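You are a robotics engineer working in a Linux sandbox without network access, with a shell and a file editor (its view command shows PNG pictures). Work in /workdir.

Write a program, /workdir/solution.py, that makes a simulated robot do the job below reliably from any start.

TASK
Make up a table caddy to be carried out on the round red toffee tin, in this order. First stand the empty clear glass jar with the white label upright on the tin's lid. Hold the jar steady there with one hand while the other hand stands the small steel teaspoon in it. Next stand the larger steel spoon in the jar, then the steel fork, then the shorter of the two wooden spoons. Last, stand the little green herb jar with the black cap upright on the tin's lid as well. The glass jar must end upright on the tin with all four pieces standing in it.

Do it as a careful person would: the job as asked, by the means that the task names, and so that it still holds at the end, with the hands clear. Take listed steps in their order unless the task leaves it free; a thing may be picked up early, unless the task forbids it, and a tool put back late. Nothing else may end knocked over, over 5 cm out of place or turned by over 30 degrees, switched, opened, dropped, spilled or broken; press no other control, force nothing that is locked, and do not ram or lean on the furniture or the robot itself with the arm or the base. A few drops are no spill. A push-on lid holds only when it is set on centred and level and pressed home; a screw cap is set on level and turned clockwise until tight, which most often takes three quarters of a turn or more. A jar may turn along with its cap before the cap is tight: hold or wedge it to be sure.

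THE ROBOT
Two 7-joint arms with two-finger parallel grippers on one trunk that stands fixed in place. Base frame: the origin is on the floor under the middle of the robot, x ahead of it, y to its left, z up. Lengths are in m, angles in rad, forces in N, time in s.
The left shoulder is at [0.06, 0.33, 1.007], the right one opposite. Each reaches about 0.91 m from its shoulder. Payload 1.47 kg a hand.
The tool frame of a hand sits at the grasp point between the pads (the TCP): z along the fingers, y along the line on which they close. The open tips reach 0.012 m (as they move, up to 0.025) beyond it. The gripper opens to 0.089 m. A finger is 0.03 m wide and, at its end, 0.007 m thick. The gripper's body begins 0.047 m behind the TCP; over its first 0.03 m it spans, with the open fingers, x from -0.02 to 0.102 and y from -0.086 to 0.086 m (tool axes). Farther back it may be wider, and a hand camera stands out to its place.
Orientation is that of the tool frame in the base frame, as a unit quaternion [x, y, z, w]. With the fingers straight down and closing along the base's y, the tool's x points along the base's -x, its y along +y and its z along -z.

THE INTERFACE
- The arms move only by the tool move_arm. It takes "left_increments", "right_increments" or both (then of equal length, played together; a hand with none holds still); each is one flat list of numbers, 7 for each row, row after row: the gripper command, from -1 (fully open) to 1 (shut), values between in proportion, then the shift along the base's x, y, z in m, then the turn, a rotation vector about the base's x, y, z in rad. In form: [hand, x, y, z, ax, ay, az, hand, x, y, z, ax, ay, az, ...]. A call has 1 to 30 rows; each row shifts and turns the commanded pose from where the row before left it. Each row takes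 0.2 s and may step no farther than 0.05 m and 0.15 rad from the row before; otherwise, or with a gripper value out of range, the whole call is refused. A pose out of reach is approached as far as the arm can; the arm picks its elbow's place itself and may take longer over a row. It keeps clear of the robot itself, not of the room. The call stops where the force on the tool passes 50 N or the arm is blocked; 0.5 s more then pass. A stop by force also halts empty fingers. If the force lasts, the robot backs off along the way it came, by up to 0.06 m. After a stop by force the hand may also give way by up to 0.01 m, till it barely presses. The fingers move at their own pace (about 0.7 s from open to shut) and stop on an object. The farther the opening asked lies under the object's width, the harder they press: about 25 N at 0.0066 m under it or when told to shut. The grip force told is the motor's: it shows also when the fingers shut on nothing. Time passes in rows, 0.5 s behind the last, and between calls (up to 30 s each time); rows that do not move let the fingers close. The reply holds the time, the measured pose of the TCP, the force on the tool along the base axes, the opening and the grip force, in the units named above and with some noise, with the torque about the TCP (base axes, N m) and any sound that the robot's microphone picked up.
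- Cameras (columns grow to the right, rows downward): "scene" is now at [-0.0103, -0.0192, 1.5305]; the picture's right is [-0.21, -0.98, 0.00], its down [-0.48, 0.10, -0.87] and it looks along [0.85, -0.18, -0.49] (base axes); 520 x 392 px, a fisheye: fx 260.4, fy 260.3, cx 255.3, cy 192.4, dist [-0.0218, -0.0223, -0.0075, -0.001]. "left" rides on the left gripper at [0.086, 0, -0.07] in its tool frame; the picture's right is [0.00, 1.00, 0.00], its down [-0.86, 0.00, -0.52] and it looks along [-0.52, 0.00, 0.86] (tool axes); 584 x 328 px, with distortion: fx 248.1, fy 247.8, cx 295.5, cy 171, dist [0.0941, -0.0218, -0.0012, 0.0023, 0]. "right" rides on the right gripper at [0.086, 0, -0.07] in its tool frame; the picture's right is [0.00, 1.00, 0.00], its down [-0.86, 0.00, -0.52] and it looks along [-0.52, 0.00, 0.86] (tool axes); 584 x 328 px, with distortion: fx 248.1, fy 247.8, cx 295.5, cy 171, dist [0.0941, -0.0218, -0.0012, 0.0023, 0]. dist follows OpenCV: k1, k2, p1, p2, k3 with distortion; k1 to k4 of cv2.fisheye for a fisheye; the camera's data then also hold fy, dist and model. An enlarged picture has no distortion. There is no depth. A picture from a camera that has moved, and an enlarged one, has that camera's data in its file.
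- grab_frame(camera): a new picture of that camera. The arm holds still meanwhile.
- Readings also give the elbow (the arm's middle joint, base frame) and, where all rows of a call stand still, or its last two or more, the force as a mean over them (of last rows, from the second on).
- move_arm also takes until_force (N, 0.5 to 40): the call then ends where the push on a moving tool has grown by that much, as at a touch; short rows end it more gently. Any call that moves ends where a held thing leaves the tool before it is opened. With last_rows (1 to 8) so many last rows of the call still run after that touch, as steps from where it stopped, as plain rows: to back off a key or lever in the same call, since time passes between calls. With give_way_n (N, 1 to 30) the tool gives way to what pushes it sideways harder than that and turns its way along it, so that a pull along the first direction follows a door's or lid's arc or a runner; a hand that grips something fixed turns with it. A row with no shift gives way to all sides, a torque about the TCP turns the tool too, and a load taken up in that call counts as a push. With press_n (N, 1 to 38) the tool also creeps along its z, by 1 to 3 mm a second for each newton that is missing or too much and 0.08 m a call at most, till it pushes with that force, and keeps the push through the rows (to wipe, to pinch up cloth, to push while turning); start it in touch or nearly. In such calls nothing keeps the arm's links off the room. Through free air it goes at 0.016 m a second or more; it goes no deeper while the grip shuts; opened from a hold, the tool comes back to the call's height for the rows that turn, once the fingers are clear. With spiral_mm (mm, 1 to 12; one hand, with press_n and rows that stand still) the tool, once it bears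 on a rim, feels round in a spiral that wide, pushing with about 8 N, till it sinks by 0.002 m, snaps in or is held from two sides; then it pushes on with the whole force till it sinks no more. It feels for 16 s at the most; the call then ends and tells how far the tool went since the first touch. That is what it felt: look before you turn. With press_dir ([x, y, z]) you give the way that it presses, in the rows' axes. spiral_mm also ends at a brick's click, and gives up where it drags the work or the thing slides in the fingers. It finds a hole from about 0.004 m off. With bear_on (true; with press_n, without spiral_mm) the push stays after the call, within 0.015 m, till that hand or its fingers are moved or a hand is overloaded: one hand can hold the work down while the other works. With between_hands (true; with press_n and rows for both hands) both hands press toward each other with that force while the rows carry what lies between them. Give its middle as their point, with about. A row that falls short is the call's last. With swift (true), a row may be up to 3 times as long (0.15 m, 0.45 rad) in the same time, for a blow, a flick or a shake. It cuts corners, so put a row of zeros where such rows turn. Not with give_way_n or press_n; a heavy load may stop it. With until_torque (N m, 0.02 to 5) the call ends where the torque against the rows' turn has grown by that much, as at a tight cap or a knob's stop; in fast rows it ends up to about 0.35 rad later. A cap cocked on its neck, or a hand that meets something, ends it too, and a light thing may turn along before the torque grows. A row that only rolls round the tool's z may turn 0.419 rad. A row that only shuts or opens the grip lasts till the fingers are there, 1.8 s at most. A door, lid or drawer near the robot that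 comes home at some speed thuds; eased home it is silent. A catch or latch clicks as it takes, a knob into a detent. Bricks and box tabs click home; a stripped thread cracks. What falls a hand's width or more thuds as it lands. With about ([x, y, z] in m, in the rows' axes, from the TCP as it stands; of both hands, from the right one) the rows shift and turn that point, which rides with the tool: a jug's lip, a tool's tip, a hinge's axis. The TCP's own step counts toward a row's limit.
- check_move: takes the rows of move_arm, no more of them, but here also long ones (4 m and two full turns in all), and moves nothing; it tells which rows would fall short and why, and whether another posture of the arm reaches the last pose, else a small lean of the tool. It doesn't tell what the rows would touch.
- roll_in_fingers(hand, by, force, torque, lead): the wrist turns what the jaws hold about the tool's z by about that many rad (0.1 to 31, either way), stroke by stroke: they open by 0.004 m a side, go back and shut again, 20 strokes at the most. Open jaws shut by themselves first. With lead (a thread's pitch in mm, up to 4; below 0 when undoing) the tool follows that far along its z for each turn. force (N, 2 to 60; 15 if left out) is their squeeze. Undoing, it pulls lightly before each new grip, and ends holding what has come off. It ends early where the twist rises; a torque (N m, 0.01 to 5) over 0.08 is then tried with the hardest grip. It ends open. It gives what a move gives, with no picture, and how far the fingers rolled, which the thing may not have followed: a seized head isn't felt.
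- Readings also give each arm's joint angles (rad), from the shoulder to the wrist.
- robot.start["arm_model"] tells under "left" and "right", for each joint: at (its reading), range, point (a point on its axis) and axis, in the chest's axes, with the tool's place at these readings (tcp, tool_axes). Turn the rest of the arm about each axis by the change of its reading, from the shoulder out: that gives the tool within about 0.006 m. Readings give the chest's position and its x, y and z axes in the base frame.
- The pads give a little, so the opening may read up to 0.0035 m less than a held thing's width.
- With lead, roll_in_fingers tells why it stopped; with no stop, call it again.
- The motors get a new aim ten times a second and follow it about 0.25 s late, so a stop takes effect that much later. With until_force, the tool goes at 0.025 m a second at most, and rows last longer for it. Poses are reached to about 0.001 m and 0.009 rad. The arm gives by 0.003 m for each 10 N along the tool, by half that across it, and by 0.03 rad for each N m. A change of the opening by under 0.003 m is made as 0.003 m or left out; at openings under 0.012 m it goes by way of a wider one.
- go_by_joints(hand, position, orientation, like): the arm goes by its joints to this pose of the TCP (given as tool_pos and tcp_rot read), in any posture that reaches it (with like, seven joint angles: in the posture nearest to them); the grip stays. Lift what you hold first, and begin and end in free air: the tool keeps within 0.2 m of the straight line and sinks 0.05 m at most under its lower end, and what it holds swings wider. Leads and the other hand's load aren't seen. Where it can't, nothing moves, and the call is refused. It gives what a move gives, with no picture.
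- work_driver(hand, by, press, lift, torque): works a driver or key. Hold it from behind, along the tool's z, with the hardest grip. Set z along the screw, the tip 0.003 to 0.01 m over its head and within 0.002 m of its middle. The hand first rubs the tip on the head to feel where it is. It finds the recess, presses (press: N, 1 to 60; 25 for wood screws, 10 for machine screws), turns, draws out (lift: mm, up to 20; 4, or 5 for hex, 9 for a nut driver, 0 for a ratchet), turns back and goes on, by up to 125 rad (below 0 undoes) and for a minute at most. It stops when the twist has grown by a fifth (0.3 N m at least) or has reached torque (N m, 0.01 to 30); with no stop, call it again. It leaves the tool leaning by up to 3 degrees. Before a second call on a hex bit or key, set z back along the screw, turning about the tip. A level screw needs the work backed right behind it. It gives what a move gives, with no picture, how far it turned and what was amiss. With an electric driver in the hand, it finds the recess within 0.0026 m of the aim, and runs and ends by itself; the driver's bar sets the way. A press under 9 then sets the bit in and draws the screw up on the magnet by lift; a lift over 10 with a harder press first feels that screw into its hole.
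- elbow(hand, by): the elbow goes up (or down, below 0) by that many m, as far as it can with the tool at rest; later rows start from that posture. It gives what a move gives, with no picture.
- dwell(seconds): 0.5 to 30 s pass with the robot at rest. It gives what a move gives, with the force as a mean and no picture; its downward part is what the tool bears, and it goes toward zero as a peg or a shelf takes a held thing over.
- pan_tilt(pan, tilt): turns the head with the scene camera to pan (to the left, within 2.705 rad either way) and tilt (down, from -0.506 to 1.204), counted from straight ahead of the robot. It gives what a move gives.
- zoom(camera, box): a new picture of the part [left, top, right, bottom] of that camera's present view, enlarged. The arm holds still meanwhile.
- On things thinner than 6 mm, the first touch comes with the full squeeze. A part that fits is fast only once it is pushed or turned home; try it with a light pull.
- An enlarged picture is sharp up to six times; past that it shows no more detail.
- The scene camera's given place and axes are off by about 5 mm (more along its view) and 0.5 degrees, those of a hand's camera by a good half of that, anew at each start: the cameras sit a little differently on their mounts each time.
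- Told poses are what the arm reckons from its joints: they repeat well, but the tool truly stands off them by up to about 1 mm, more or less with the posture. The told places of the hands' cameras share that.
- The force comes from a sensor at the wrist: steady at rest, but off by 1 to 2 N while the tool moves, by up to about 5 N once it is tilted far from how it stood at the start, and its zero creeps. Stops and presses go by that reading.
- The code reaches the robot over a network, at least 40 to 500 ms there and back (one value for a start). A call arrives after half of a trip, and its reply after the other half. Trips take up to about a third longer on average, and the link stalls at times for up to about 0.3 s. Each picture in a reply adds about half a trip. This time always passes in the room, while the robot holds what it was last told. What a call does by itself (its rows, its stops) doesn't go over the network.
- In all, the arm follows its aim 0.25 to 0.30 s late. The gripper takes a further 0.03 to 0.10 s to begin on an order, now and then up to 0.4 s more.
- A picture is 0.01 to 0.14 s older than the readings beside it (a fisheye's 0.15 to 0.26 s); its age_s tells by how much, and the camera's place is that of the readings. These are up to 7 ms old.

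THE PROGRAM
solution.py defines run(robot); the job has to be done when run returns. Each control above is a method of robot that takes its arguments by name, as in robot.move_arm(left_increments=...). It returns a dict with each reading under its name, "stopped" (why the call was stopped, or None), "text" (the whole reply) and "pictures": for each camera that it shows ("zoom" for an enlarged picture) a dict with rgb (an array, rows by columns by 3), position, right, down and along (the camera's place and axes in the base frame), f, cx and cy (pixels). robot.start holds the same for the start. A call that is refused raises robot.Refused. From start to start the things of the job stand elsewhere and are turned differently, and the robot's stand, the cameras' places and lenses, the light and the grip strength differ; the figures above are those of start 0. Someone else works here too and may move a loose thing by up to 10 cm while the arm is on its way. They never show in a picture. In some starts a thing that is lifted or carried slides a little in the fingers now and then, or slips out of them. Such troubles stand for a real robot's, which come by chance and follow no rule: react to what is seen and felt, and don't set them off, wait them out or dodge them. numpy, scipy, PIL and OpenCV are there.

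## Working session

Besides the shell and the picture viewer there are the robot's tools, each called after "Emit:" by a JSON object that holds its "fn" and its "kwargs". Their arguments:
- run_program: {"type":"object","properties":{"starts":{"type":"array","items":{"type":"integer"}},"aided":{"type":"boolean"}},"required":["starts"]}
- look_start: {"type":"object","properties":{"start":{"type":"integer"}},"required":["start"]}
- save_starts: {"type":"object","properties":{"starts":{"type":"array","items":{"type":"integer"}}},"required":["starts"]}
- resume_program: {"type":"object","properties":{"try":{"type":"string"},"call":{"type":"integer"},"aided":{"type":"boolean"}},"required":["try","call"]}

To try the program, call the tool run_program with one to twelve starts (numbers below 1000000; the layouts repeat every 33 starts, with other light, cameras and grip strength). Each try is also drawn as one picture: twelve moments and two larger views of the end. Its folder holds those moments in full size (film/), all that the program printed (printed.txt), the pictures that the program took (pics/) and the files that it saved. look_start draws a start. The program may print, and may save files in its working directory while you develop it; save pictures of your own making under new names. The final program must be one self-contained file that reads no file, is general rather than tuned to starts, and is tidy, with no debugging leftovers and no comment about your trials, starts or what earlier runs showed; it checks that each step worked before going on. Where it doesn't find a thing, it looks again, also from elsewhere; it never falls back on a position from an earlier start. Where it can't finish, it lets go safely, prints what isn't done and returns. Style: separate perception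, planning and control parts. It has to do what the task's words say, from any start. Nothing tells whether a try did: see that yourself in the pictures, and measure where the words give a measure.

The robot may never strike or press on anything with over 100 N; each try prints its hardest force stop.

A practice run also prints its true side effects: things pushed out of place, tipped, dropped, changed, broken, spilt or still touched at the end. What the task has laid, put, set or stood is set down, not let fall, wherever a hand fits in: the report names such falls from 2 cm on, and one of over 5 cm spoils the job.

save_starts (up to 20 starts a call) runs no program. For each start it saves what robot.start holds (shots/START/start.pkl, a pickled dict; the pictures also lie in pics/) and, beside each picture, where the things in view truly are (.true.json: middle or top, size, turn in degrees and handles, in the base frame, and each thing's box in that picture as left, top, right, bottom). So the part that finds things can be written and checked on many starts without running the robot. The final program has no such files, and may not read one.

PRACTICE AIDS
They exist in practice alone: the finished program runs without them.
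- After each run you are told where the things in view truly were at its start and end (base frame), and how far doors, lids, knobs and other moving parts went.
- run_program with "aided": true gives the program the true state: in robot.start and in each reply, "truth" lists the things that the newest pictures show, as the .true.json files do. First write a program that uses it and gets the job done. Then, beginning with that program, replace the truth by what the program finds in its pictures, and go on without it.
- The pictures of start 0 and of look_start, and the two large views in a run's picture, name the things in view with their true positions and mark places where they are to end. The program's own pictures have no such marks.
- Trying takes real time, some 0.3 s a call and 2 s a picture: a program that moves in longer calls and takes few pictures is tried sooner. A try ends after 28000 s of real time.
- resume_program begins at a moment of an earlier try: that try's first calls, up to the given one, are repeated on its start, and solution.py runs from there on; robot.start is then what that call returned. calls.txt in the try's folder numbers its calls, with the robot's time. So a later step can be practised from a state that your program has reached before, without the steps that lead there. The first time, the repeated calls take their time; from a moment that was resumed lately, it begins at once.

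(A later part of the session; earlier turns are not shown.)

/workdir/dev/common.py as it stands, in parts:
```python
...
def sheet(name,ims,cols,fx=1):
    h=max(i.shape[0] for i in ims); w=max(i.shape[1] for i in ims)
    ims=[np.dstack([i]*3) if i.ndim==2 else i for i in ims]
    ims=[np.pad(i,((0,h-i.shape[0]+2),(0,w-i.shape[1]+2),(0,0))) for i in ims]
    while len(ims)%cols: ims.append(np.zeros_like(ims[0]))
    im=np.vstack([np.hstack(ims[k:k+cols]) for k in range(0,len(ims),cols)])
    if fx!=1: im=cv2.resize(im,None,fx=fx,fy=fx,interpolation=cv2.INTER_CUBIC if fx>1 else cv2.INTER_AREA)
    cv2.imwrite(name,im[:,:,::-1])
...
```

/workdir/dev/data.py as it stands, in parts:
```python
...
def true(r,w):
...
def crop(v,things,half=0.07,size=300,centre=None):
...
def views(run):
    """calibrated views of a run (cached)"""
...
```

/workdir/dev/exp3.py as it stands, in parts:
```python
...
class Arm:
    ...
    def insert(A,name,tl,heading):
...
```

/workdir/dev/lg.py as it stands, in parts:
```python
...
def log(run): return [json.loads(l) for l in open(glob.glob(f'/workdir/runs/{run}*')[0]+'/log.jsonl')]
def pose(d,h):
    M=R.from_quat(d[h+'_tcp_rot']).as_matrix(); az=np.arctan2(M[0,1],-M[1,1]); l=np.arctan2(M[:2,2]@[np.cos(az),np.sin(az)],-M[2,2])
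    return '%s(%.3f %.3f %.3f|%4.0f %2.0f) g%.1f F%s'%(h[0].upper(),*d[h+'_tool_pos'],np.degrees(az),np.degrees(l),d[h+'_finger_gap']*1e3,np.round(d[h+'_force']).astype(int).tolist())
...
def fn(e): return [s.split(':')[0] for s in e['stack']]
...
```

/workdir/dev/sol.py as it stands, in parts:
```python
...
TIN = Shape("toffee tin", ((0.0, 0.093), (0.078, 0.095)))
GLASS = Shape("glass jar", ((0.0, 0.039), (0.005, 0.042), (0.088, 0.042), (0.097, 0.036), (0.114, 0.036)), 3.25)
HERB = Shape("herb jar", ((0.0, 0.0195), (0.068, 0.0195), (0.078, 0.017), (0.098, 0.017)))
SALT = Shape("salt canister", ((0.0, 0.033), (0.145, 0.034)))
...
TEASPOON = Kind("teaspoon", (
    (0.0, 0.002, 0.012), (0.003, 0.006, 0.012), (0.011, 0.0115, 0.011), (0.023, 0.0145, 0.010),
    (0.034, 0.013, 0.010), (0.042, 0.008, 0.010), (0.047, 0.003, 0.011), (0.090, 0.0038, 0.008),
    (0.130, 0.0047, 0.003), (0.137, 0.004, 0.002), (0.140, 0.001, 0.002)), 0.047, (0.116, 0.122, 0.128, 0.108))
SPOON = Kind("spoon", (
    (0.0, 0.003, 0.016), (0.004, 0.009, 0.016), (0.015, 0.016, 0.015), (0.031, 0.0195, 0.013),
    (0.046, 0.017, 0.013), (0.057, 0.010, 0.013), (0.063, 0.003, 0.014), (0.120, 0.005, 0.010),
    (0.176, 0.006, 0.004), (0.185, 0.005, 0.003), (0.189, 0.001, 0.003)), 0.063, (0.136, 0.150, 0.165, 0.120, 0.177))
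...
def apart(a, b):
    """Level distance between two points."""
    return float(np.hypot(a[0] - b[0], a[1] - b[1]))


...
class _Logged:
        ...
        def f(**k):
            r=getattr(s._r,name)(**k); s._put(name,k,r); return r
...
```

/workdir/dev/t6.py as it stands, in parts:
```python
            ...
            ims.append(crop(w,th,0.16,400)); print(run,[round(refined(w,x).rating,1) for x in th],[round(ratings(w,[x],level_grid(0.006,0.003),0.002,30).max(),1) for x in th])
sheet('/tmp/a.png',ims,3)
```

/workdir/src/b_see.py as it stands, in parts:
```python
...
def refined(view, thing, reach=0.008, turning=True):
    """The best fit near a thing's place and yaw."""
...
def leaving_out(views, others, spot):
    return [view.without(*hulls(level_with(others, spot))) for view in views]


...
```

Emit:
{"fn": "run_program", "kwargs": {"starts": [113,115,124,126,130,132], "aided": true}}

```text
start 113: the program ran to its end; ended at 633 s after 239 calls; force stops 0; side effects: teaspoon was dropped, not set down; picture: runs/019_start113/film.png
truly, at the start (base frame, m): glass jar middle [0.637, -0.172, 0.967], turned 159.0 degrees; tin of toffees middle [0.43, -0.03, 0.949], turned -90.0 degrees; teaspoon middle [0.48, -0.18, 0.917], turned 0.0 degrees; glass jar top [0.637, -0.172, 0.914], turned 159.0 degrees; spoon middle [0.401, 0.249, 0.919], turned 94.0 degrees; fork middle [0.47, 0.2, 0.921], turned -90.0 degrees; short wooden spoon middle [0.34, 0.2, 0.916], turned 0.0 degrees; spice jar middle [0.371, -0.169, 0.959], turned 31.0 degrees; salt lid middle [0.628, -0.062, 1.048], turned -142.0 degrees; blender plug middle [0.562, 0.107, 0.927], turned -58.0 degrees; tomato middle [0.707, 0.19, 1.12], turned 61.0 degrees
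truly, at the end (base frame, m): glass jar middle [0.436, 0.003, 1.045], turned -171.0 degrees; tin of toffees middle [0.43, -0.03, 0.949], turned -90.0 degrees; teaspoon middle [0.591, 0.052, 0.917], turned -110.0 degrees; glass jar top [0.436, 0.003, 0.992], turned -171.0 degrees; spoon middle [0.453, -0.018, 1.079], turned -177.0 degrees; fork middle [0.442, -0.013, 1.079], turned 112.0 degrees; short wooden spoon middle [0.453, -0.017, 1.101], turned -5.0 degrees; spice jar middle [0.408, -0.08, 1.037], turned 35.0 degrees; scouring sponge middle [0.53, 0.36, 0.924]; apricot middle [0.593, 0.366, 0.949], turned -90.0 degrees; front left ring knob middle [0.314, -0.402, 0.812], turned to 0.0 degrees (shut 0.0, open 180.0); front right ring knob middle [0.314, -0.474, 0.812], turned to 0.0 degrees (shut 0.0, open 180.0); tomato middle [0.62, 0.407, 0.955], turned 160.0 degrees; tomato middle [0.604, 0.324, 0.954], turned 110.0 degrees; rear left ring knob middle [0.314, -0.546, 0.812], turned to 0.0 degrees (shut 0.0, open 180.0); rear right ring knob middle [0.314, -0.618, 0.812], turned to 0.0 degrees (shut 0.0, open 180.0)
truly, parts that move: hood fan button slides from 0 (shut) to 2 (open) mm: -0 at the start, -0 to -0 on the way, -0 at the end; hood light button slides from 0 (shut) to 2 (open) mm: -0 at the start, -0 to -0 on the way, -0 at the end; front left ring knob turns from 0 (shut) to 180 (open) degrees: 0 at the start, 0 to 0 on the way, 0 at the end; front right ring knob turns from 0 (shut) to 180 (open) degrees: 0 at the start, 0 to 0 on the way, 0 at the end; rear left ring knob turns from 0 (shut) to 180 (open) degrees: 0 at the start, 0 to 0 on the way, 0 at the end; rear right ring knob turns from 0 (shut) to 180 (open) degrees: 0 at the start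, 0 to 0 on the way, 0 at the end; blender button slides from 0 (shut) to 2 (open) mm: -0 at the start, -0 to -0 on the way, -0 at the end; utensil drawer slides from 0 (shut) to 370 (open) mm: 0 at the start, 0 to 0 on the way, 0 at the end
Setback: the right hand lost its load.
Setback: the left hand lost its load.
Setback: the fingers did not close on the short wooden spoon's handle.
The caddy is made up.

start 115: the program ran to its end; ended at 697 s after 248 calls; force stops 0; side effects: none; picture: runs/019_start115/film.png
truly, at the start (base frame, m): glass jar middle [0.734, -0.136, 0.967], turned -98.0 degrees; tin of toffees middle [0.48, 0.02, 0.949], turned -90.0 degrees; teaspoon middle [0.53, -0.13, 0.917], turned 0.0 degrees; spoon middle [0.455, 0.24, 0.919], turned -90.0 degrees; fork middle [0.523, 0.339, 0.921], turned -88.0 degrees; short wooden spoon middle [0.39, 0.25, 0.916], turned 0.0 degrees; spice jar middle [0.367, -0.126, 0.959], turned -5.0 degrees; hood fan button middle [0.48, -0.25, 1.655], slid to -0.0 (shut 0.0, open 0.002); hood light button middle [0.48, -0.31, 1.655], slid to -0.0 (shut 0.0, open 0.002)
truly, at the end (base frame, m): glass jar middle [0.487, 0.05, 1.045], turned -92.0 degrees; tin of toffees middle [0.48, 0.02, 0.949], turned -90.0 degrees; teaspoon middle [0.485, 0.04, 1.055], turned -21.0 degrees; glass jar top [0.487, 0.05, 0.992], turned -92.0 degrees; spoon middle [0.497, 0.029, 1.077], turned 161.0 degrees; fork middle [0.507, 0.041, 1.08], turned 113.0 degrees; short wooden spoon middle [0.498, 0.035, 1.104], turned 19.0 degrees; spice jar middle [0.456, -0.028, 1.037], turned -1.0 degrees; scouring sponge middle [0.58, 0.411, 0.924]; front right ring knob middle [0.364, -0.424,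 0.812], turned to 0.0 degrees (shut 0.0, open 180.0); front left ring knob middle [0.364, -0.352, 0.812], turned to 0.0 degrees (shut 0.0, open 180.0); rear left ring knob middle [0.364, -0.496, 0.812], turned to 0.0 degrees (shut 0.0, open 180.0); rear right ring knob middle [0.364, -0.568, 0.812], turned to 0.0 degrees (shut 0.0, open 180.0); apricot middle [0.643, 0.416, 0.949], turned -90.0 degrees; tomato middle [0.654, 0.374, 0.954], turned 110.0 degrees; tomato middle [0.67, 0.457, 0.955], turned 160.0 degrees
truly, parts that move: hood fan button slides from 0 (shut) to 2 (open) mm: -0 at the start, -0 to -0 on the way, -0 at the end; hood light button slides from 0 (shut) to 2 (open) mm: -0 at the start, -0 to -0 on the way, -0 at the end; front right ring knob turns from 0 (shut) to 180 (open) degrees: 0 at the start, 0 to 0 on the way, 0 at the end; front left ring knob turns from 0 (shut) to 180 (open) degrees: 0 at the start, 0 to 0 on the way, 0 at the end; rear left ring knob turns from 0 (shut) to 180 (open) degrees: 0 at the start, 0 to 0 on the way, 0 at the end; rear right ring knob turns from 0 (shut) to 180 (open) degrees: 0 at the start, 0 to 0 on the way, 0 at the end; oven heat knob turns from 0 (shut) to 220 (open) degrees: 0 at the start, 0 to 0 on the way, 0 at the end; blender button slides from 0 (shut) to 2 (open) mm: -0 at the start, -0 to -0 on the way, -0 at the end
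Setback: there is no way to the teaspoon.
Setback: there is no way to the teaspoon.
The caddy is made up.

start 124: the program ran to its end; ended at 657 s after 265 calls; force stops 0; side effects: none; picture: runs/019_start124/film.png
truly, at the start (base frame, m): glass jar middle [0.643, -0.186, 0.967], turned -145.0 degrees; tin of toffees middle [0.43, -0.03, 0.949], turned -90.0 degrees; teaspoon middle [0.48, -0.18, 0.917], turned 0.0 degrees; glass jar top [0.643, -0.186, 0.914], turned -145.0 degrees; spoon middle [0.405, 0.19, 0.919], turned -90.0 degrees; fork middle [0.47, 0.2, 0.921], turned -90.0 degrees; short wooden spoon middle [0.34, 0.2, 0.916], turned 0.0 degrees; spice jar middle [0.328, -0.167, 0.959], turned 142.0 degrees; salt lid middle [0.628, -0.062, 1.048], turned -142.0 degrees; blender plug middle [0.562, 0.107, 0.927], turned -58.0 degrees; salt canister middle [0.628, -0.062, 0.981], turned -142.0 degrees; tomato middle [0.71, 0.252, 1.122], turned 9.0 degrees; slotted wooden block middle [0.696, 0.055, 1.008], turned -90.0 degrees; courgette middle [0.681, 0.182, 0.95], turned -90.0 degrees; lime middle [0.646, 0.262, 0.96], turned -89.0 degrees; icing sugar tub middle [0.695, -0.047, 0.974], turned -120.0 degrees
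truly, at the end (base frame, m): glass jar middle [0.458, 0.004, 1.045], turned -158.0 degrees; tin of toffees middle [0.43, -0.03, 0.949], turned -90.0 degrees; teaspoon middle [0.463, 0.004, 1.053], turned -79.0 degrees; glass jar top [0.458, 0.004, 0.992], turned -158.0 degrees; spoon middle [0.474, -0.004, 1.075], turned 105.0 degrees; fork middle [0.452, -0.016, 1.08], turned 110.0 degrees; short wooden spoon middle [0.466, -0.018, 1.102], turned -3.0 degrees; spice jar middle [0.408, -0.081, 1.037], turned 135.0 degrees; scouring sponge middle [0.53, 0.36, 0.924]; apricot middle [0.593, 0.366, 0.949], turned -90.0 degrees; front left ring knob middle [0.314, -0.402, 0.812], turned to 0.0 degrees (shut 0.0, open 180.0); front right ring knob middle [0.314, -0.474, 0.812], turned to 0.0 degrees (shut 0.0, open 180.0); tomato middle [0.62, 0.408, 0.955], turned 160.0 degrees; tomato middle [0.604, 0.324, 0.954], turned 110.0 degrees; rear left ring knob middle [0.314, -0.546, 0.812], turned to 0.0 degrees (shut 0.0, open 180.0); rear right ring knob middle [0.314, -0.618, 0.812], turned to 0.0 degrees (shut 0.0, open 180.0)
truly, parts that move: front left ring knob turns from 0 (shut) to 180 (open) degrees: 0 at the start, 0 to 0 on the way, 0 at the end; front right ring knob turns from 0 (shut) to 180 (open) degrees: 0 at the start, 0 to 0 on the way, 0 at the end; rear left ring knob turns from 0 (shut) to 180 (open) degrees: 0 at the start, 0 to 0 on the way, 0 at the end; rear right ring knob turns from 0 (shut) to 180 (open) degrees: 0 at the start, 0 to 0 on the way, 0 at the end; blender button slides from 0 (shut) to 2 (open) mm: -0 at the start, -0 to -0 on the way, -0 at the end; utensil drawer slides from 0 (shut) to 370 (open) mm: 0 at the start, 0 to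 0 on the way, 0 at the end
Setback: the right hand lost its load.
Setback: the right hand lost its load.
Setback: the right hand lost its load.
The caddy is made up.

start 126: the program ran to its end; ended at 966 s after 343 calls; force stops 0; side effects: dessert spoon was dropped, not set down; picture: runs/019_start126/film.png
truly, at the start (base frame, m): glass jar middle [0.734, -0.236, 0.967], turned -98.0 degrees; tin of toffees middle [0.49, -0.099, 0.949], turned -172.0 degrees; teaspoon middle [0.546, -0.247, 0.917], turned 173.0 degrees; glass jar top [0.734, -0.236, 0.914], turned -98.0 degrees; spoon middle [0.455, 0.14, 0.919], turned -90.0 degrees; fork middle [0.51, 0.171, 0.921], turned -87.0 degrees; short wooden spoon middle [0.39, 0.15, 0.916], turned 0.0 degrees; spice jar middle [0.374, -0.25, 0.959], turned 146.0 degrees; blender plug middle [0.612, 0.057, 0.927], turned -58.0 degrees; salt lid middle [0.678, -0.112, 1.048], turned -142.0 degrees; salt canister middle [0.678, -0.112, 0.981], turned -142.0 degrees
truly, at the end (base frame, m): glass jar middle [0.502, -0.074, 1.045], turned -88.0 degrees; tin of toffees middle [0.49, -0.099, 0.949], turned -172.0 degrees; teaspoon middle [0.501, -0.076, 1.052], turned -123.0 degrees; glass jar top [0.502, -0.074, 0.992], turned -88.0 degrees; spoon middle [0.613, -0.08, 0.919], turned 120.0 degrees; fork middle [0.51, 0.171, 0.921], turned -87.0 degrees; short wooden spoon middle [0.39, 0.15, 0.916], turned 0.0 degrees; spice jar middle [0.374, -0.25, 0.959], turned 146.0 degrees; front left ring knob middle [0.364, -0.452, 0.812], turned to 0.0 degrees (shut 0.0, open 180.0); scouring sponge middle [0.58, 0.31, 0.924]; front right ring knob middle [0.364, -0.524, 0.812], turned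 to 0.0 degrees (shut 0.0, open 180.0); rear left ring knob middle [0.364, -0.596, 0.812], turned to 0.0 degrees (shut 0.0, open 180.0); apricot middle [0.643, 0.316, 0.949], turned -90.0 degrees; tomato middle [0.67, 0.357, 0.955], turned 160.0 degrees; tomato middle [0.654, 0.274, 0.954], turned 110.0 degrees; rear right ring knob middle [0.364, -0.668, 0.812], turned to 0.0 degrees (shut 0.0, open 180.0)
truly, parts that move: cutlery drawer slides from 0 (shut) to 370 (open) mm: 0 at the start, 0 to 0 on the way, 0 at the end; front left ring knob turns from 0 (shut) to 180 (open) degrees: 0 at the start, 0 to 0 on the way, 0 at the end; front right ring knob turns from 0 (shut) to 180 (open) degrees: 0 at the start, 0 to 0 on the way, 0 at the end; rear left ring knob turns from 0 (shut) to 180 (open) degrees: 0 at the start, 0 to 0 on the way, 0 at the end; rear right ring knob turns from 0 (shut) to 180 (open) degrees: 0 at the start, 0 to 0 on the way, 0 at the end; blender button slides from 0 (shut) to 2 (open) mm: -0 at the start, -0 to -0 on the way, -0 at the end; utensil drawer slides from 0 (shut) to 370 (open) mm: 0 at the start, 0 to 0 on the way, 0 at the end
Setback: the glass jar has moved.
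Setback: the left hand lost its load.
Setback: there is no way to the spoon.
Setback: there is no way to the spoon.
Setback: there is no way to the spoon.
Setback: there is no way to the spoon.
Setback: there is no way to the spoon.
Setback: there is no way to the spoon.
Setback: there is no way to the spoon.
Setback: there is no way to the spoon.
Setback: there is no way to the spoon.
Not in place: spoon, fork, short wooden spoon, herb jar.

start 130: the program ran to its end; ended at 409 s after 157 calls; force stops 0; side effects: none; picture: runs/019_start130/film.png
truly, at the start (base frame, m): glass jar middle [0.734, -0.186, 0.967], turned -98.0 degrees; tin of toffees middle [0.48, -0.03, 0.949], turned -90.0 degrees; teaspoon middle [0.582, -0.198, 0.917], turned -171.0 degrees; glass jar top [0.734, -0.186, 0.914], turned -98.0 degrees; spoon middle [0.455, 0.19, 0.919], turned -90.0 degrees; fork middle [0.52, 0.2, 0.921], turned -90.0 degrees; short wooden spoon middle [0.39, 0.2, 0.916], turned 0.0 degrees; spice jar middle [0.45, -0.158, 0.959], turned 176.0 degrees; blender plug middle [0.612, 0.107, 0.927], turned -58.0 degrees; salt lid middle [0.678, -0.062, 1.048], turned -142.0 degrees; salt canister middle [0.678, -0.062, 0.981], turned -142.0 degrees; lime middle [0.696, 0.262, 0.96], turned -89.0 degrees; scouring sponge middle [0.58, 0.36, 0.924]; tomato middle [0.654, 0.324, 0.954], turned 110.0 degrees; courgette middle [0.731, 0.182, 0.95], turned -90.0 degrees; slotted wooden block middle [0.746, 0.055, 1.008], turned -90.0 degrees
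truly, at the end (base frame, m): glass jar middle [0.508, -0.002, 1.045], turned -98.0 degrees; tin of toffees middle [0.48, -0.03, 0.949], turned -90.0 degrees; teaspoon middle [0.518, -0.005, 1.053], turned -102.0 degrees; glass jar top [0.508, -0.002, 0.992], turned -98.0 degrees; spoon middle [0.517, -0.024, 1.077], turned 160.0 degrees; fork middle [0.514, -0.013, 1.076], turned 123.0 degrees; short wooden spoon middle [0.513, -0.029, 1.103], turned 31.0 degrees; spice jar middle [0.46, -0.079, 1.037], turned 173.0 degrees; front left ring knob middle [0.364, -0.402, 0.812], turned to 0.0 degrees (shut 0.0, open 180.0); scouring sponge middle [0.58, 0.36, 0.924]; front right ring knob middle [0.364, -0.474, 0.812], turned to 0.0 degrees (shut 0.0, open 180.0); rear left ring knob middle [0.364, -0.546, 0.812], turned to 0.0 degrees (shut 0.0, open 180.0); apricot middle [0.643, 0.366, 0.949], turned -90.0 degrees; tomato middle [0.654, 0.324, 0.954], turned 110.0 degrees; tomato middle [0.67, 0.407, 0.955], turned 160.0 degrees; rear right ring knob middle [0.364, -0.618, 0.812], turned to 0.0 degrees (shut 0.0, open 180.0)
truly, parts that move: hood fan button slides from 0 (shut) to 2 (open) mm: -0 at the start, -0 to -0 on the way, -0 at the end; cutlery drawer slides from 0 (shut) to 370 (open) mm: 0 at the start, 0 to 0 on the way, 0 at the end; front left ring knob turns from 0 (shut) to 180 (open) degrees: 0 at the start, 0 to 0 on the way, 0 at the end; front right ring knob turns from 0 (shut) to 180 (open) degrees: 0 at the start, 0 to 0 on the way, 0 at the end; rear left ring knob turns from 0 (shut) to 180 (open) degrees: 0 at the start, 0 to 0 on the way, 0 at the end; rear right ring knob turns from 0 (shut) to 180 (open) degrees: 0 at the start,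 0 to 0 on the way, 0 at the end; oven heat knob turns from 0 (shut) to 220 (open) degrees: 0 at the start, 0 to 0 on the way, 0 at the end; blender button slides from 0 (shut) to 2 (open) mm: -0 at the start, -0 to -0 on the way, -0 at the end
The caddy is made up.

start 132: the program ran to its end; ended at 429 s after 171 calls; force stops 0; side effects: none; picture: runs/019_start132/film.png
truly, at the start (base frame, m): glass jar middle [0.746, -0.23, 0.967], turned 6.0 degrees; tin of toffees middle [0.53, -0.08, 0.949], turned -90.0 degrees; teaspoon middle [0.58, -0.23, 0.917], turned 0.0 degrees; glass jar top [0.746, -0.23, 0.914], turned 6.0 degrees; spoon middle [0.505, 0.14, 0.919], turned -90.0 degrees; fork middle [0.57, 0.15, 0.921], turned -90.0 degrees; short wooden spoon middle [0.44, 0.15, 0.916], turned 0.0 degrees; spice jar middle [0.434, -0.219, 0.959], turned 141.0 degrees; blender plug middle [0.662, 0.057, 0.927], turned -58.0 degrees; salt lid middle [0.728, -0.112, 1.048], turned -142.0 degrees; scouring sponge middle [0.63, 0.31, 0.924]
truly, at the end (base frame, m): glass jar middle [0.553, -0.056, 1.045], turned 0.0 degrees; tin of toffees middle [0.53, -0.08, 0.949], turned -90.0 degrees; teaspoon middle [0.552, -0.067, 1.053], turned -173.0 degrees; glass jar top [0.553, -0.056, 0.992], turned 0.0 degrees; spoon middle [0.571, -0.076, 1.08], turned 131.0 degrees; fork middle [0.555, -0.068, 1.078], turned 117.0 degrees; short wooden spoon middle [0.561, -0.074, 1.108], turned 22.0 degrees; spice jar middle [0.508, -0.131, 1.037], turned 140.0 degrees; front left ring knob middle [0.414, -0.452, 0.812], turned to 0.0 degrees (shut 0.0, open 180.0); front right ring knob middle [0.414, -0.524, 0.812], turned to 0.0 degrees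 (shut 0.0, open 180.0); rear left ring knob middle [0.414, -0.596, 0.812], turned to 0.0 degrees (shut 0.0, open 180.0); scouring sponge middle [0.63, 0.31, 0.924]; rear right ring knob middle [0.414, -0.668, 0.812], turned to 0.0 degrees (shut 0.0, open 180.0); apricot middle [0.693, 0.316, 0.949], turned -90.0 degrees; tomato middle [0.72, 0.357, 0.955], turned 160.0 degrees; tomato middle [0.704, 0.274, 0.954], turned 110.0 degrees
truly, parts that move: front left ring knob turns from 0 (shut) to 180 (open) degrees: 0 at the start, 0 to 0 on the way, 0 at the end; front right ring knob turns from 0 (shut) to 180 (open) degrees: 0 at the start, 0 to 0 on the way, 0 at the end; rear left ring knob turns from 0 (shut) to 180 (open) degrees: 0 at the start, 0 to 0 on the way, 0 at the end; rear right ring knob turns from 0 (shut) to 180 (open) degrees: 0 at the start, 0 to 0 on the way, 0 at the end; utensil drawer slides from 0 (shut) to 370 (open) mm: 0 at the start, 0 to 0 on the way, 0 at the end; blender button slides from 0 (shut) to 2 (open) mm: -0 at the start, -0 to -0 on the way, -0 at the end
The caddy is made up.
```

```bash
cd /workdir/dev; (python3 trace.py 019_start113 130 > /tmp/t113.txt & python3 trace.py 019_start126 175 > /tmp/t126.txt; wait); cat /tmp/t113.txt /tmp/t126.txt; python3 lg.py 019_start113 70 125 teaspoon | grep -E "lower|put_back|STOP|measure|pick_up|fetch|let_go|close_up.*teasp" | cut -c1-150;  python3 lg.py 019_start126 125 165 spoon | grep -E "lower|put_back|STOP|measure|pick_up|stand_p|let_go|close_up.*spoon" | cut -c1-150
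```

```text
21 STEP glass jar
41 STEP teaspoon
43   fit teasp ok4 15.2
44   slide
56 STEP teaspoon
59   fit teasp ok4 19.4
Setback: the right hand lost its load.
87 STEP teaspoon
90   fit teaspoon(0.709 -0.227 0.91|354) TRUE(0.591 0.052 0.92|250) 4.3
92   fit teaspoon(0.709 -0.227 0.91|354) TRUE(0.591 0.052 0.92|250) 4.6
99   fit teaspoon(0.610 0.029 0.91|200) TRUE(0.591 0.052 0.92|250) 5.3
101   fit teaspoon(0.682 -0.019 0.91|261) TRUE(0.591 0.052 0.92|250) 5.1
104   fit teaspoon(0.710 -0.227 0.91|354) TRUE(0.591 0.052 0.92|250) 4.6
115   fit teaspoon(0.755 -0.227 0.91|355) TRUE(0.591 0.052 0.92|250) 4.5
119 STEP spoon
121   fit spoon ok3 30.4
Setback: the left hand lost its load.
end 131 
22 STEP glass jar
42 STEP teaspoon
44   fit teasp ok2 25.6
Setback: the glass jar has moved.
56 STEP glass jar
74 STEP teaspoon
76   fit teasp ok2 26.0
89   close teaspoon(0.557 -0.249 0.91|176) TRUE(0.546 -0.247 0.92|173)
106 STEP spoon
108   fit spoon ok3 40.1
Setback: the left hand lost its load.
121 STEP spoon
124   fit spoon(0.402 0.127 0.91|265) TRUE(0.613 -0.080 0.92|120) 3.6
133   fit spoon ok1 8.6
136   fit spoon ok1 15.2
137   slide
Setback: there is no way to the spoon.
140 STEP spoon
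149   fit spoon ok0 18.9
150   slide
Setback: there is no way to the spoon.
153 STEP spoon
174   fit spoon ok1 18.7
175   slide
Setback: there is no way to the spoon.
end 176 
74 move_a feel<pick_up_p t206 R(0.510 -0.179 0.936| 178 -0) g29.6 F[0, 0, 1] STOP stopped in row 6 (right hand
76 move_a go<pick_up_p t209 R(0.510 -0.180 1.024| 178  0) g8.8 F[0, 0, 0]
77 move_a go<fetch_tea t216 R(0.452 0.009 1.260|  62 76) g8.8 F[0, 0, -1]
78 zoom zoom<close_up [teasp [0.456, 0.016, 1.207] -109]
79 move_a go<lower_int t218 R(0.449 0.005 1.239|  62 75) g0.0 F[0, 0, 0] STOP stopped in row 2 (right hand
81 move_a set_openi<let_go t224 L(0.442 0.001 1.035| -79 85) g88.8 F[0, 0, 0]
85 zoom zoom<close_up [teasp [0.591, 0.052, 0.917] -110]
86 zoom zoom<close_up [teasp [0.591, 0.052, 0.917] -110]
87 zoom zoom<close_up [teasp [0.591, 0.052, 0.917] -110]
117 zoom zoom<close_up [teasp [0.591, 0.052, 0.917] -110]
118 zoom zoom<close_up [teasp [0.591, 0.052, 0.917] -110]
119 zoom zoom<close_up [teasp [0.591, 0.052, 0.917] -110]
138 zoom zoom<close_up [spoon [0.613, -0.08, 0.919] 120]
139 zoom zoom<close_up [spoon [0.613, -0.08, 0.919] 120]
140 zoom zoom<close_up [spoon [0.613, -0.08, 0.919] 120]
150 move_a park<stand_pie t414 L(0.330 0.419 1.150|   0 17) g88.8 F[0, 0, 0]
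151 zoom zoom<close_up [spoon [0.613, -0.08, 0.919] 120]
152 zoom zoom<close_up [spoon [0.613, -0.08, 0.919] 120]
153 zoom zoom<close_up [spoon [0.613, -0.08, 0.919] 120]
```

```bash
cd /workdir/dev; python3 lg.py 019_start126 106 122 spoon | cut -c1-150 | grep -v "^1.. zoom zoom<close_up$"; cat > /tmp/f2.py <<'E'
import sys,pickle; sys.path.insert(0,'/workdir/dev')
from data import *
ims=[]
for rn,k,n0,n1 in (('019_start113',TEASPOON,85,116),('019_start126',SPOON,119,137)):
    V=[(r,v) for r,v in views(rn) if n0<=r['n']<=n1]; r=V[-1][0]; p=true(r,k); O=[true(r,w) for w in (TIN,SALT,HERB,GLASS)]
    heads=[v for r,v in V if 'scan' in r['fn']]; hands=sorted([(r,v) for r,v in V if r['cam']!='scene'],key=lambda a:apart(a[1].place,p.spot))[:2]
    for v in heads+[h[1] for h in hands]:
        w=leaving_out([v],O,p.spot)[0]; f=refined(w,replace(p,is_new=True)); print(rn,v.place.round(2),'%.1f'%f.rating,f.thing.spot.round(3)); ims.append(crop(v,[],0.15,330,p.spot))
sheet('/tmp/a.png',ims,4)
E
python3 /tmp/f2.py
```

```text
106 zoom zoom<close_up [spoon [0.455, 0.14, 0.919] -90]
107 move_a go<go_over t269 L(0.420 0.140 1.164|   0 31) g88.8 F[0, 0, 0]
108 zoom zoom<hand_view [spoon [0.455, 0.14, 0.919] -90]
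109 move_a set_openi<hover_ove t277 L(0.421 0.140 1.164|   0 31) g29.7 F[0, 0, 0]
110 move_a go<hover_ove t281 L(0.459 0.181 1.115|  90 -0) g29.7 F[0, 0, 0]
111 move_a go<creep t285 L(0.457 0.181 1.023|  90  0) g29.7 F[0, 0, 0]
112 zoom zoom<hand_view [spoon [0.455, 0.14, 0.919] -90]
113 move_a feel<pick_up_p t291 L(0.455 0.182 0.935|  90  0) g29.7 F[0, 0, 1] STOP stopped in row 6 (left hand)
114 move_a set_openi<take t292 L(0.455 0.181 0.935|  90  0) g11.6 F[0, 0, 1]
115 move_a go<pick_up_p t294 L(0.454 0.182 1.025|  90  0) g11.6 F[0, 0, 0]
116 move_a go<stand_pie t301 L(0.484 -0.012 1.257| -60 70) g0.0 F[0, 0, -1] STOP stopped in row 30 (left hand ['heard: thud']
117 move_a park<clear_han t306 L(0.330 0.420 1.151|   0 17) g0.0 F[0, -1, 0]
118 go_by_ park<clear_han t308 L(0.330 0.420 1.149|   0 17) g0.0 F[0, 0, 0]
119 zoom zoom<close_up [spoon [0.613, -0.08, 0.919] 120]
120 zoom zoom<close_up [spoon [0.613, -0.08, 0.919] 120]
121 zoom zoom<close_up [spoon [0.613, -0.08, 0.919] 120]
019_start113 [-0.02 -0.    1.51] -6.7 [0.591 0.047 0.91 ]
019_start113 [-0.02 -0.    1.51] -5.6 [0.577 0.039 0.91 ]
019_start113 [0.61 0.03 1.27] 4.4 [0.588 0.052 0.91 ]
019_start113 [0.5  0.02 1.27] 2.8 [0.589 0.048 0.91 ]
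019_start126 [-0.02  0.    1.51] 2.2 [ 0.607 -0.087  0.91 ]
019_start126 [-0.02  0.    1.51] 1.6 [ 0.623 -0.073  0.91 ]
019_start126 [ 0.62 -0.08  1.28] 11.5 [ 0.613 -0.079  0.91 ]
019_start126 [ 0.66 -0.15  1.27] 5.4 [ 0.613 -0.081  0.91 ]
```

View /tmp/a.png

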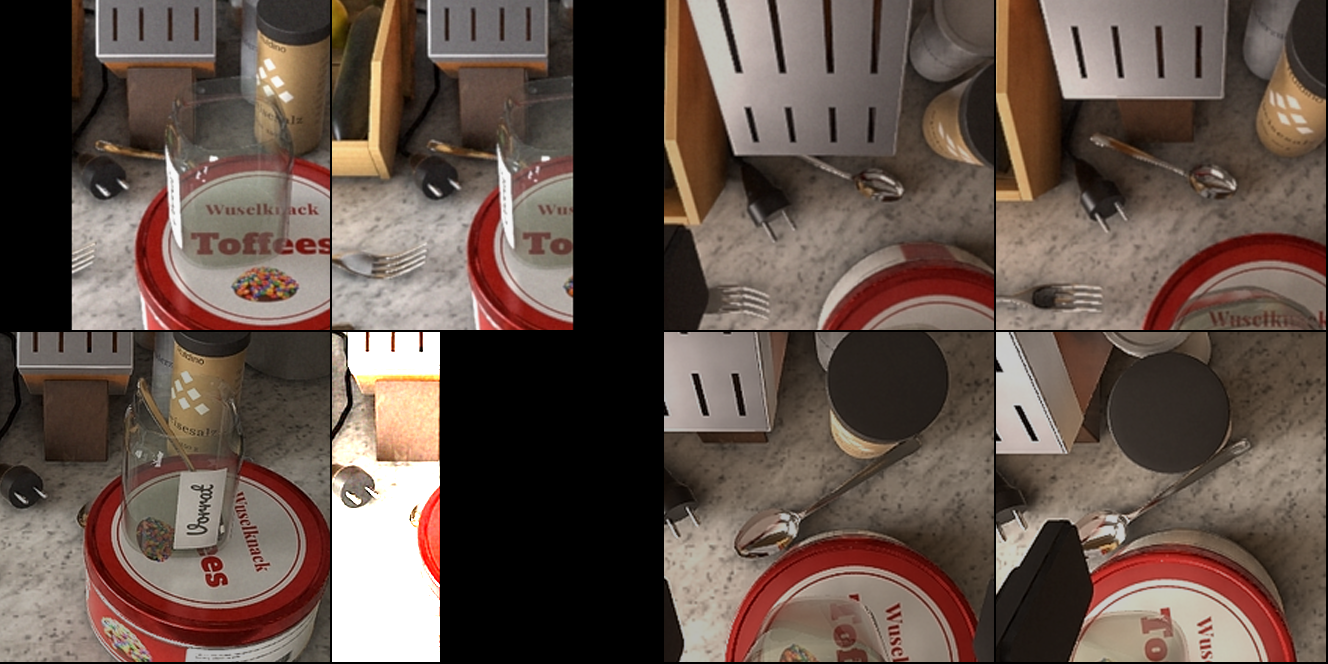

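```bash
cd /workdir/dev; cat > /tmp/s2.py <<'E'
import sys; sys.path.insert(0,'/workdir/dev')
from lg import *
import os
NM=['teaspoon','spoon','fork','short wooden spoon']; n=0; moved=0; checks=0
for d in sorted(glob.glob('/workdir/runs/01[0-9]*')):
    rn=os.path.basename(d)
    try: L=log(rn)
    except Exception: continue
    for i,e in enumerate(L):
        F=fn(e)
        if 'take' in F and 'pick_up_piece' in F and e['call']=='move_arm' and 'set_opening' in F: n+=1
        if e.get('stopped') and 'left the tool' in e['stopped'] and ('stand_piece' in F or 'put_back' in F):
            h='left' if 'left_increments' in e['args'] else 'right'
            before={t['name']:t for x in L[:i] for t in x.get('truth',[]) if 'centre' in t}; after={}
            for x in L[i+1:i+14]:
                if 'scan' in fn(x) or 'survey' in fn(x): after.update({t['name']:t for t in x.get('truth',[]) if 'centre' in t})
            tin=np.array(before['tin of toffees']['centre']); ch=[(k[:3],(np.array(after[k]['centre'])-tin*[1,1,0]).round(2).tolist()) for k in NM if k in after and k in before and np.linalg.norm(np.array(after[k]['centre'])-before[k]['centre'])>0.02]
            P=np.array(e[h+'_tool_pos'])-tin*[1,1,0]
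            print(rn[:3]+rn[9:],e['n'],[f for f in F if f not in('f','call','send','run_rows','move','go')][0][:9],h[0],P.round(2).tolist(),pose(e,h).split('|')[1].split(')')[0],'->',ch)
print(n,'pinches')
E
python3 /tmp/s2.py
```

```text
01011 48 measure_h r [0.08, -0.15, 1.12] -180 -0 -> [('tea', [0.19, -0.25, 0.92])]
01019 67 pick_up_p r [0.06, -0.17, 1.02] -178 -0 -> []
0123 98 pick_up_p r [0.11, -0.18, 0.99] -179  0 -> []
01511 190 pick_up_p l [0.01, 0.3, 1.04]   89  0 -> []
01511 228 measure_h l [-0.01, 0.11, 1.27]  -98 78 -> [('for', [-0.25, -0.07, 0.0])]
01519 73 pick_up_p r [0.03, -0.17, 1.03]  179  8 -> []
01619 75 pick_up_p r [0.03, -0.17, 1.02]  178  8 -> []
01619 134 pick_up_p r [0.03, -0.17, 0.99] -168  0 -> [('tea', [0.08, -0.19, 0.92])]
01672 75 stand_pie r [-0.01, -0.04, 1.24]   64 69 -> [('tea', [0.02, -0.04, 1.0])]
017104 124 pick_up_p r [0.07, -0.16, 1.01]  179 -0 -> []
017104 175 pick_up_p l [-0.01, 0.29, 1.02]   91  0 -> []
018113 75 pick_up_p r [0.08, -0.15, 0.98]  178 -0 -> []
018113 147 fetch_tea r [0.02, -0.14, 1.09]   77 28 -> [('tea', [-0.0, -0.21, 0.92])]
018113 227 lower_int r [0.04, 0.04, 1.23]   62 81 -> [('tea', [0.02, 0.02, 1.05])]
019113 79 lower_int r [0.02, 0.03, 1.24]   62 75 -> [('tea', [0.16, 0.08, 0.92])]
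019113 128 pick_up_p l [-0.03, 0.24, 1.02]  -86 -0 -> []
019124 75 pick_up_p r [0.08, -0.15, 1.01]  180  0 -> []
019124 106 fetch_tea r [0.02, -0.18, 1.03]  142 -0 -> [('tea', [0.1, -0.2, 0.92])]
019124 138 pick_up_p r [0.05, -0.17, 0.98]  142 -0 -> []
019126 116 stand_pie l [-0.01, 0.09, 1.26]  -60 70 -> [('spo', [0.12, 0.02, 0.92])]
142 pinches
```

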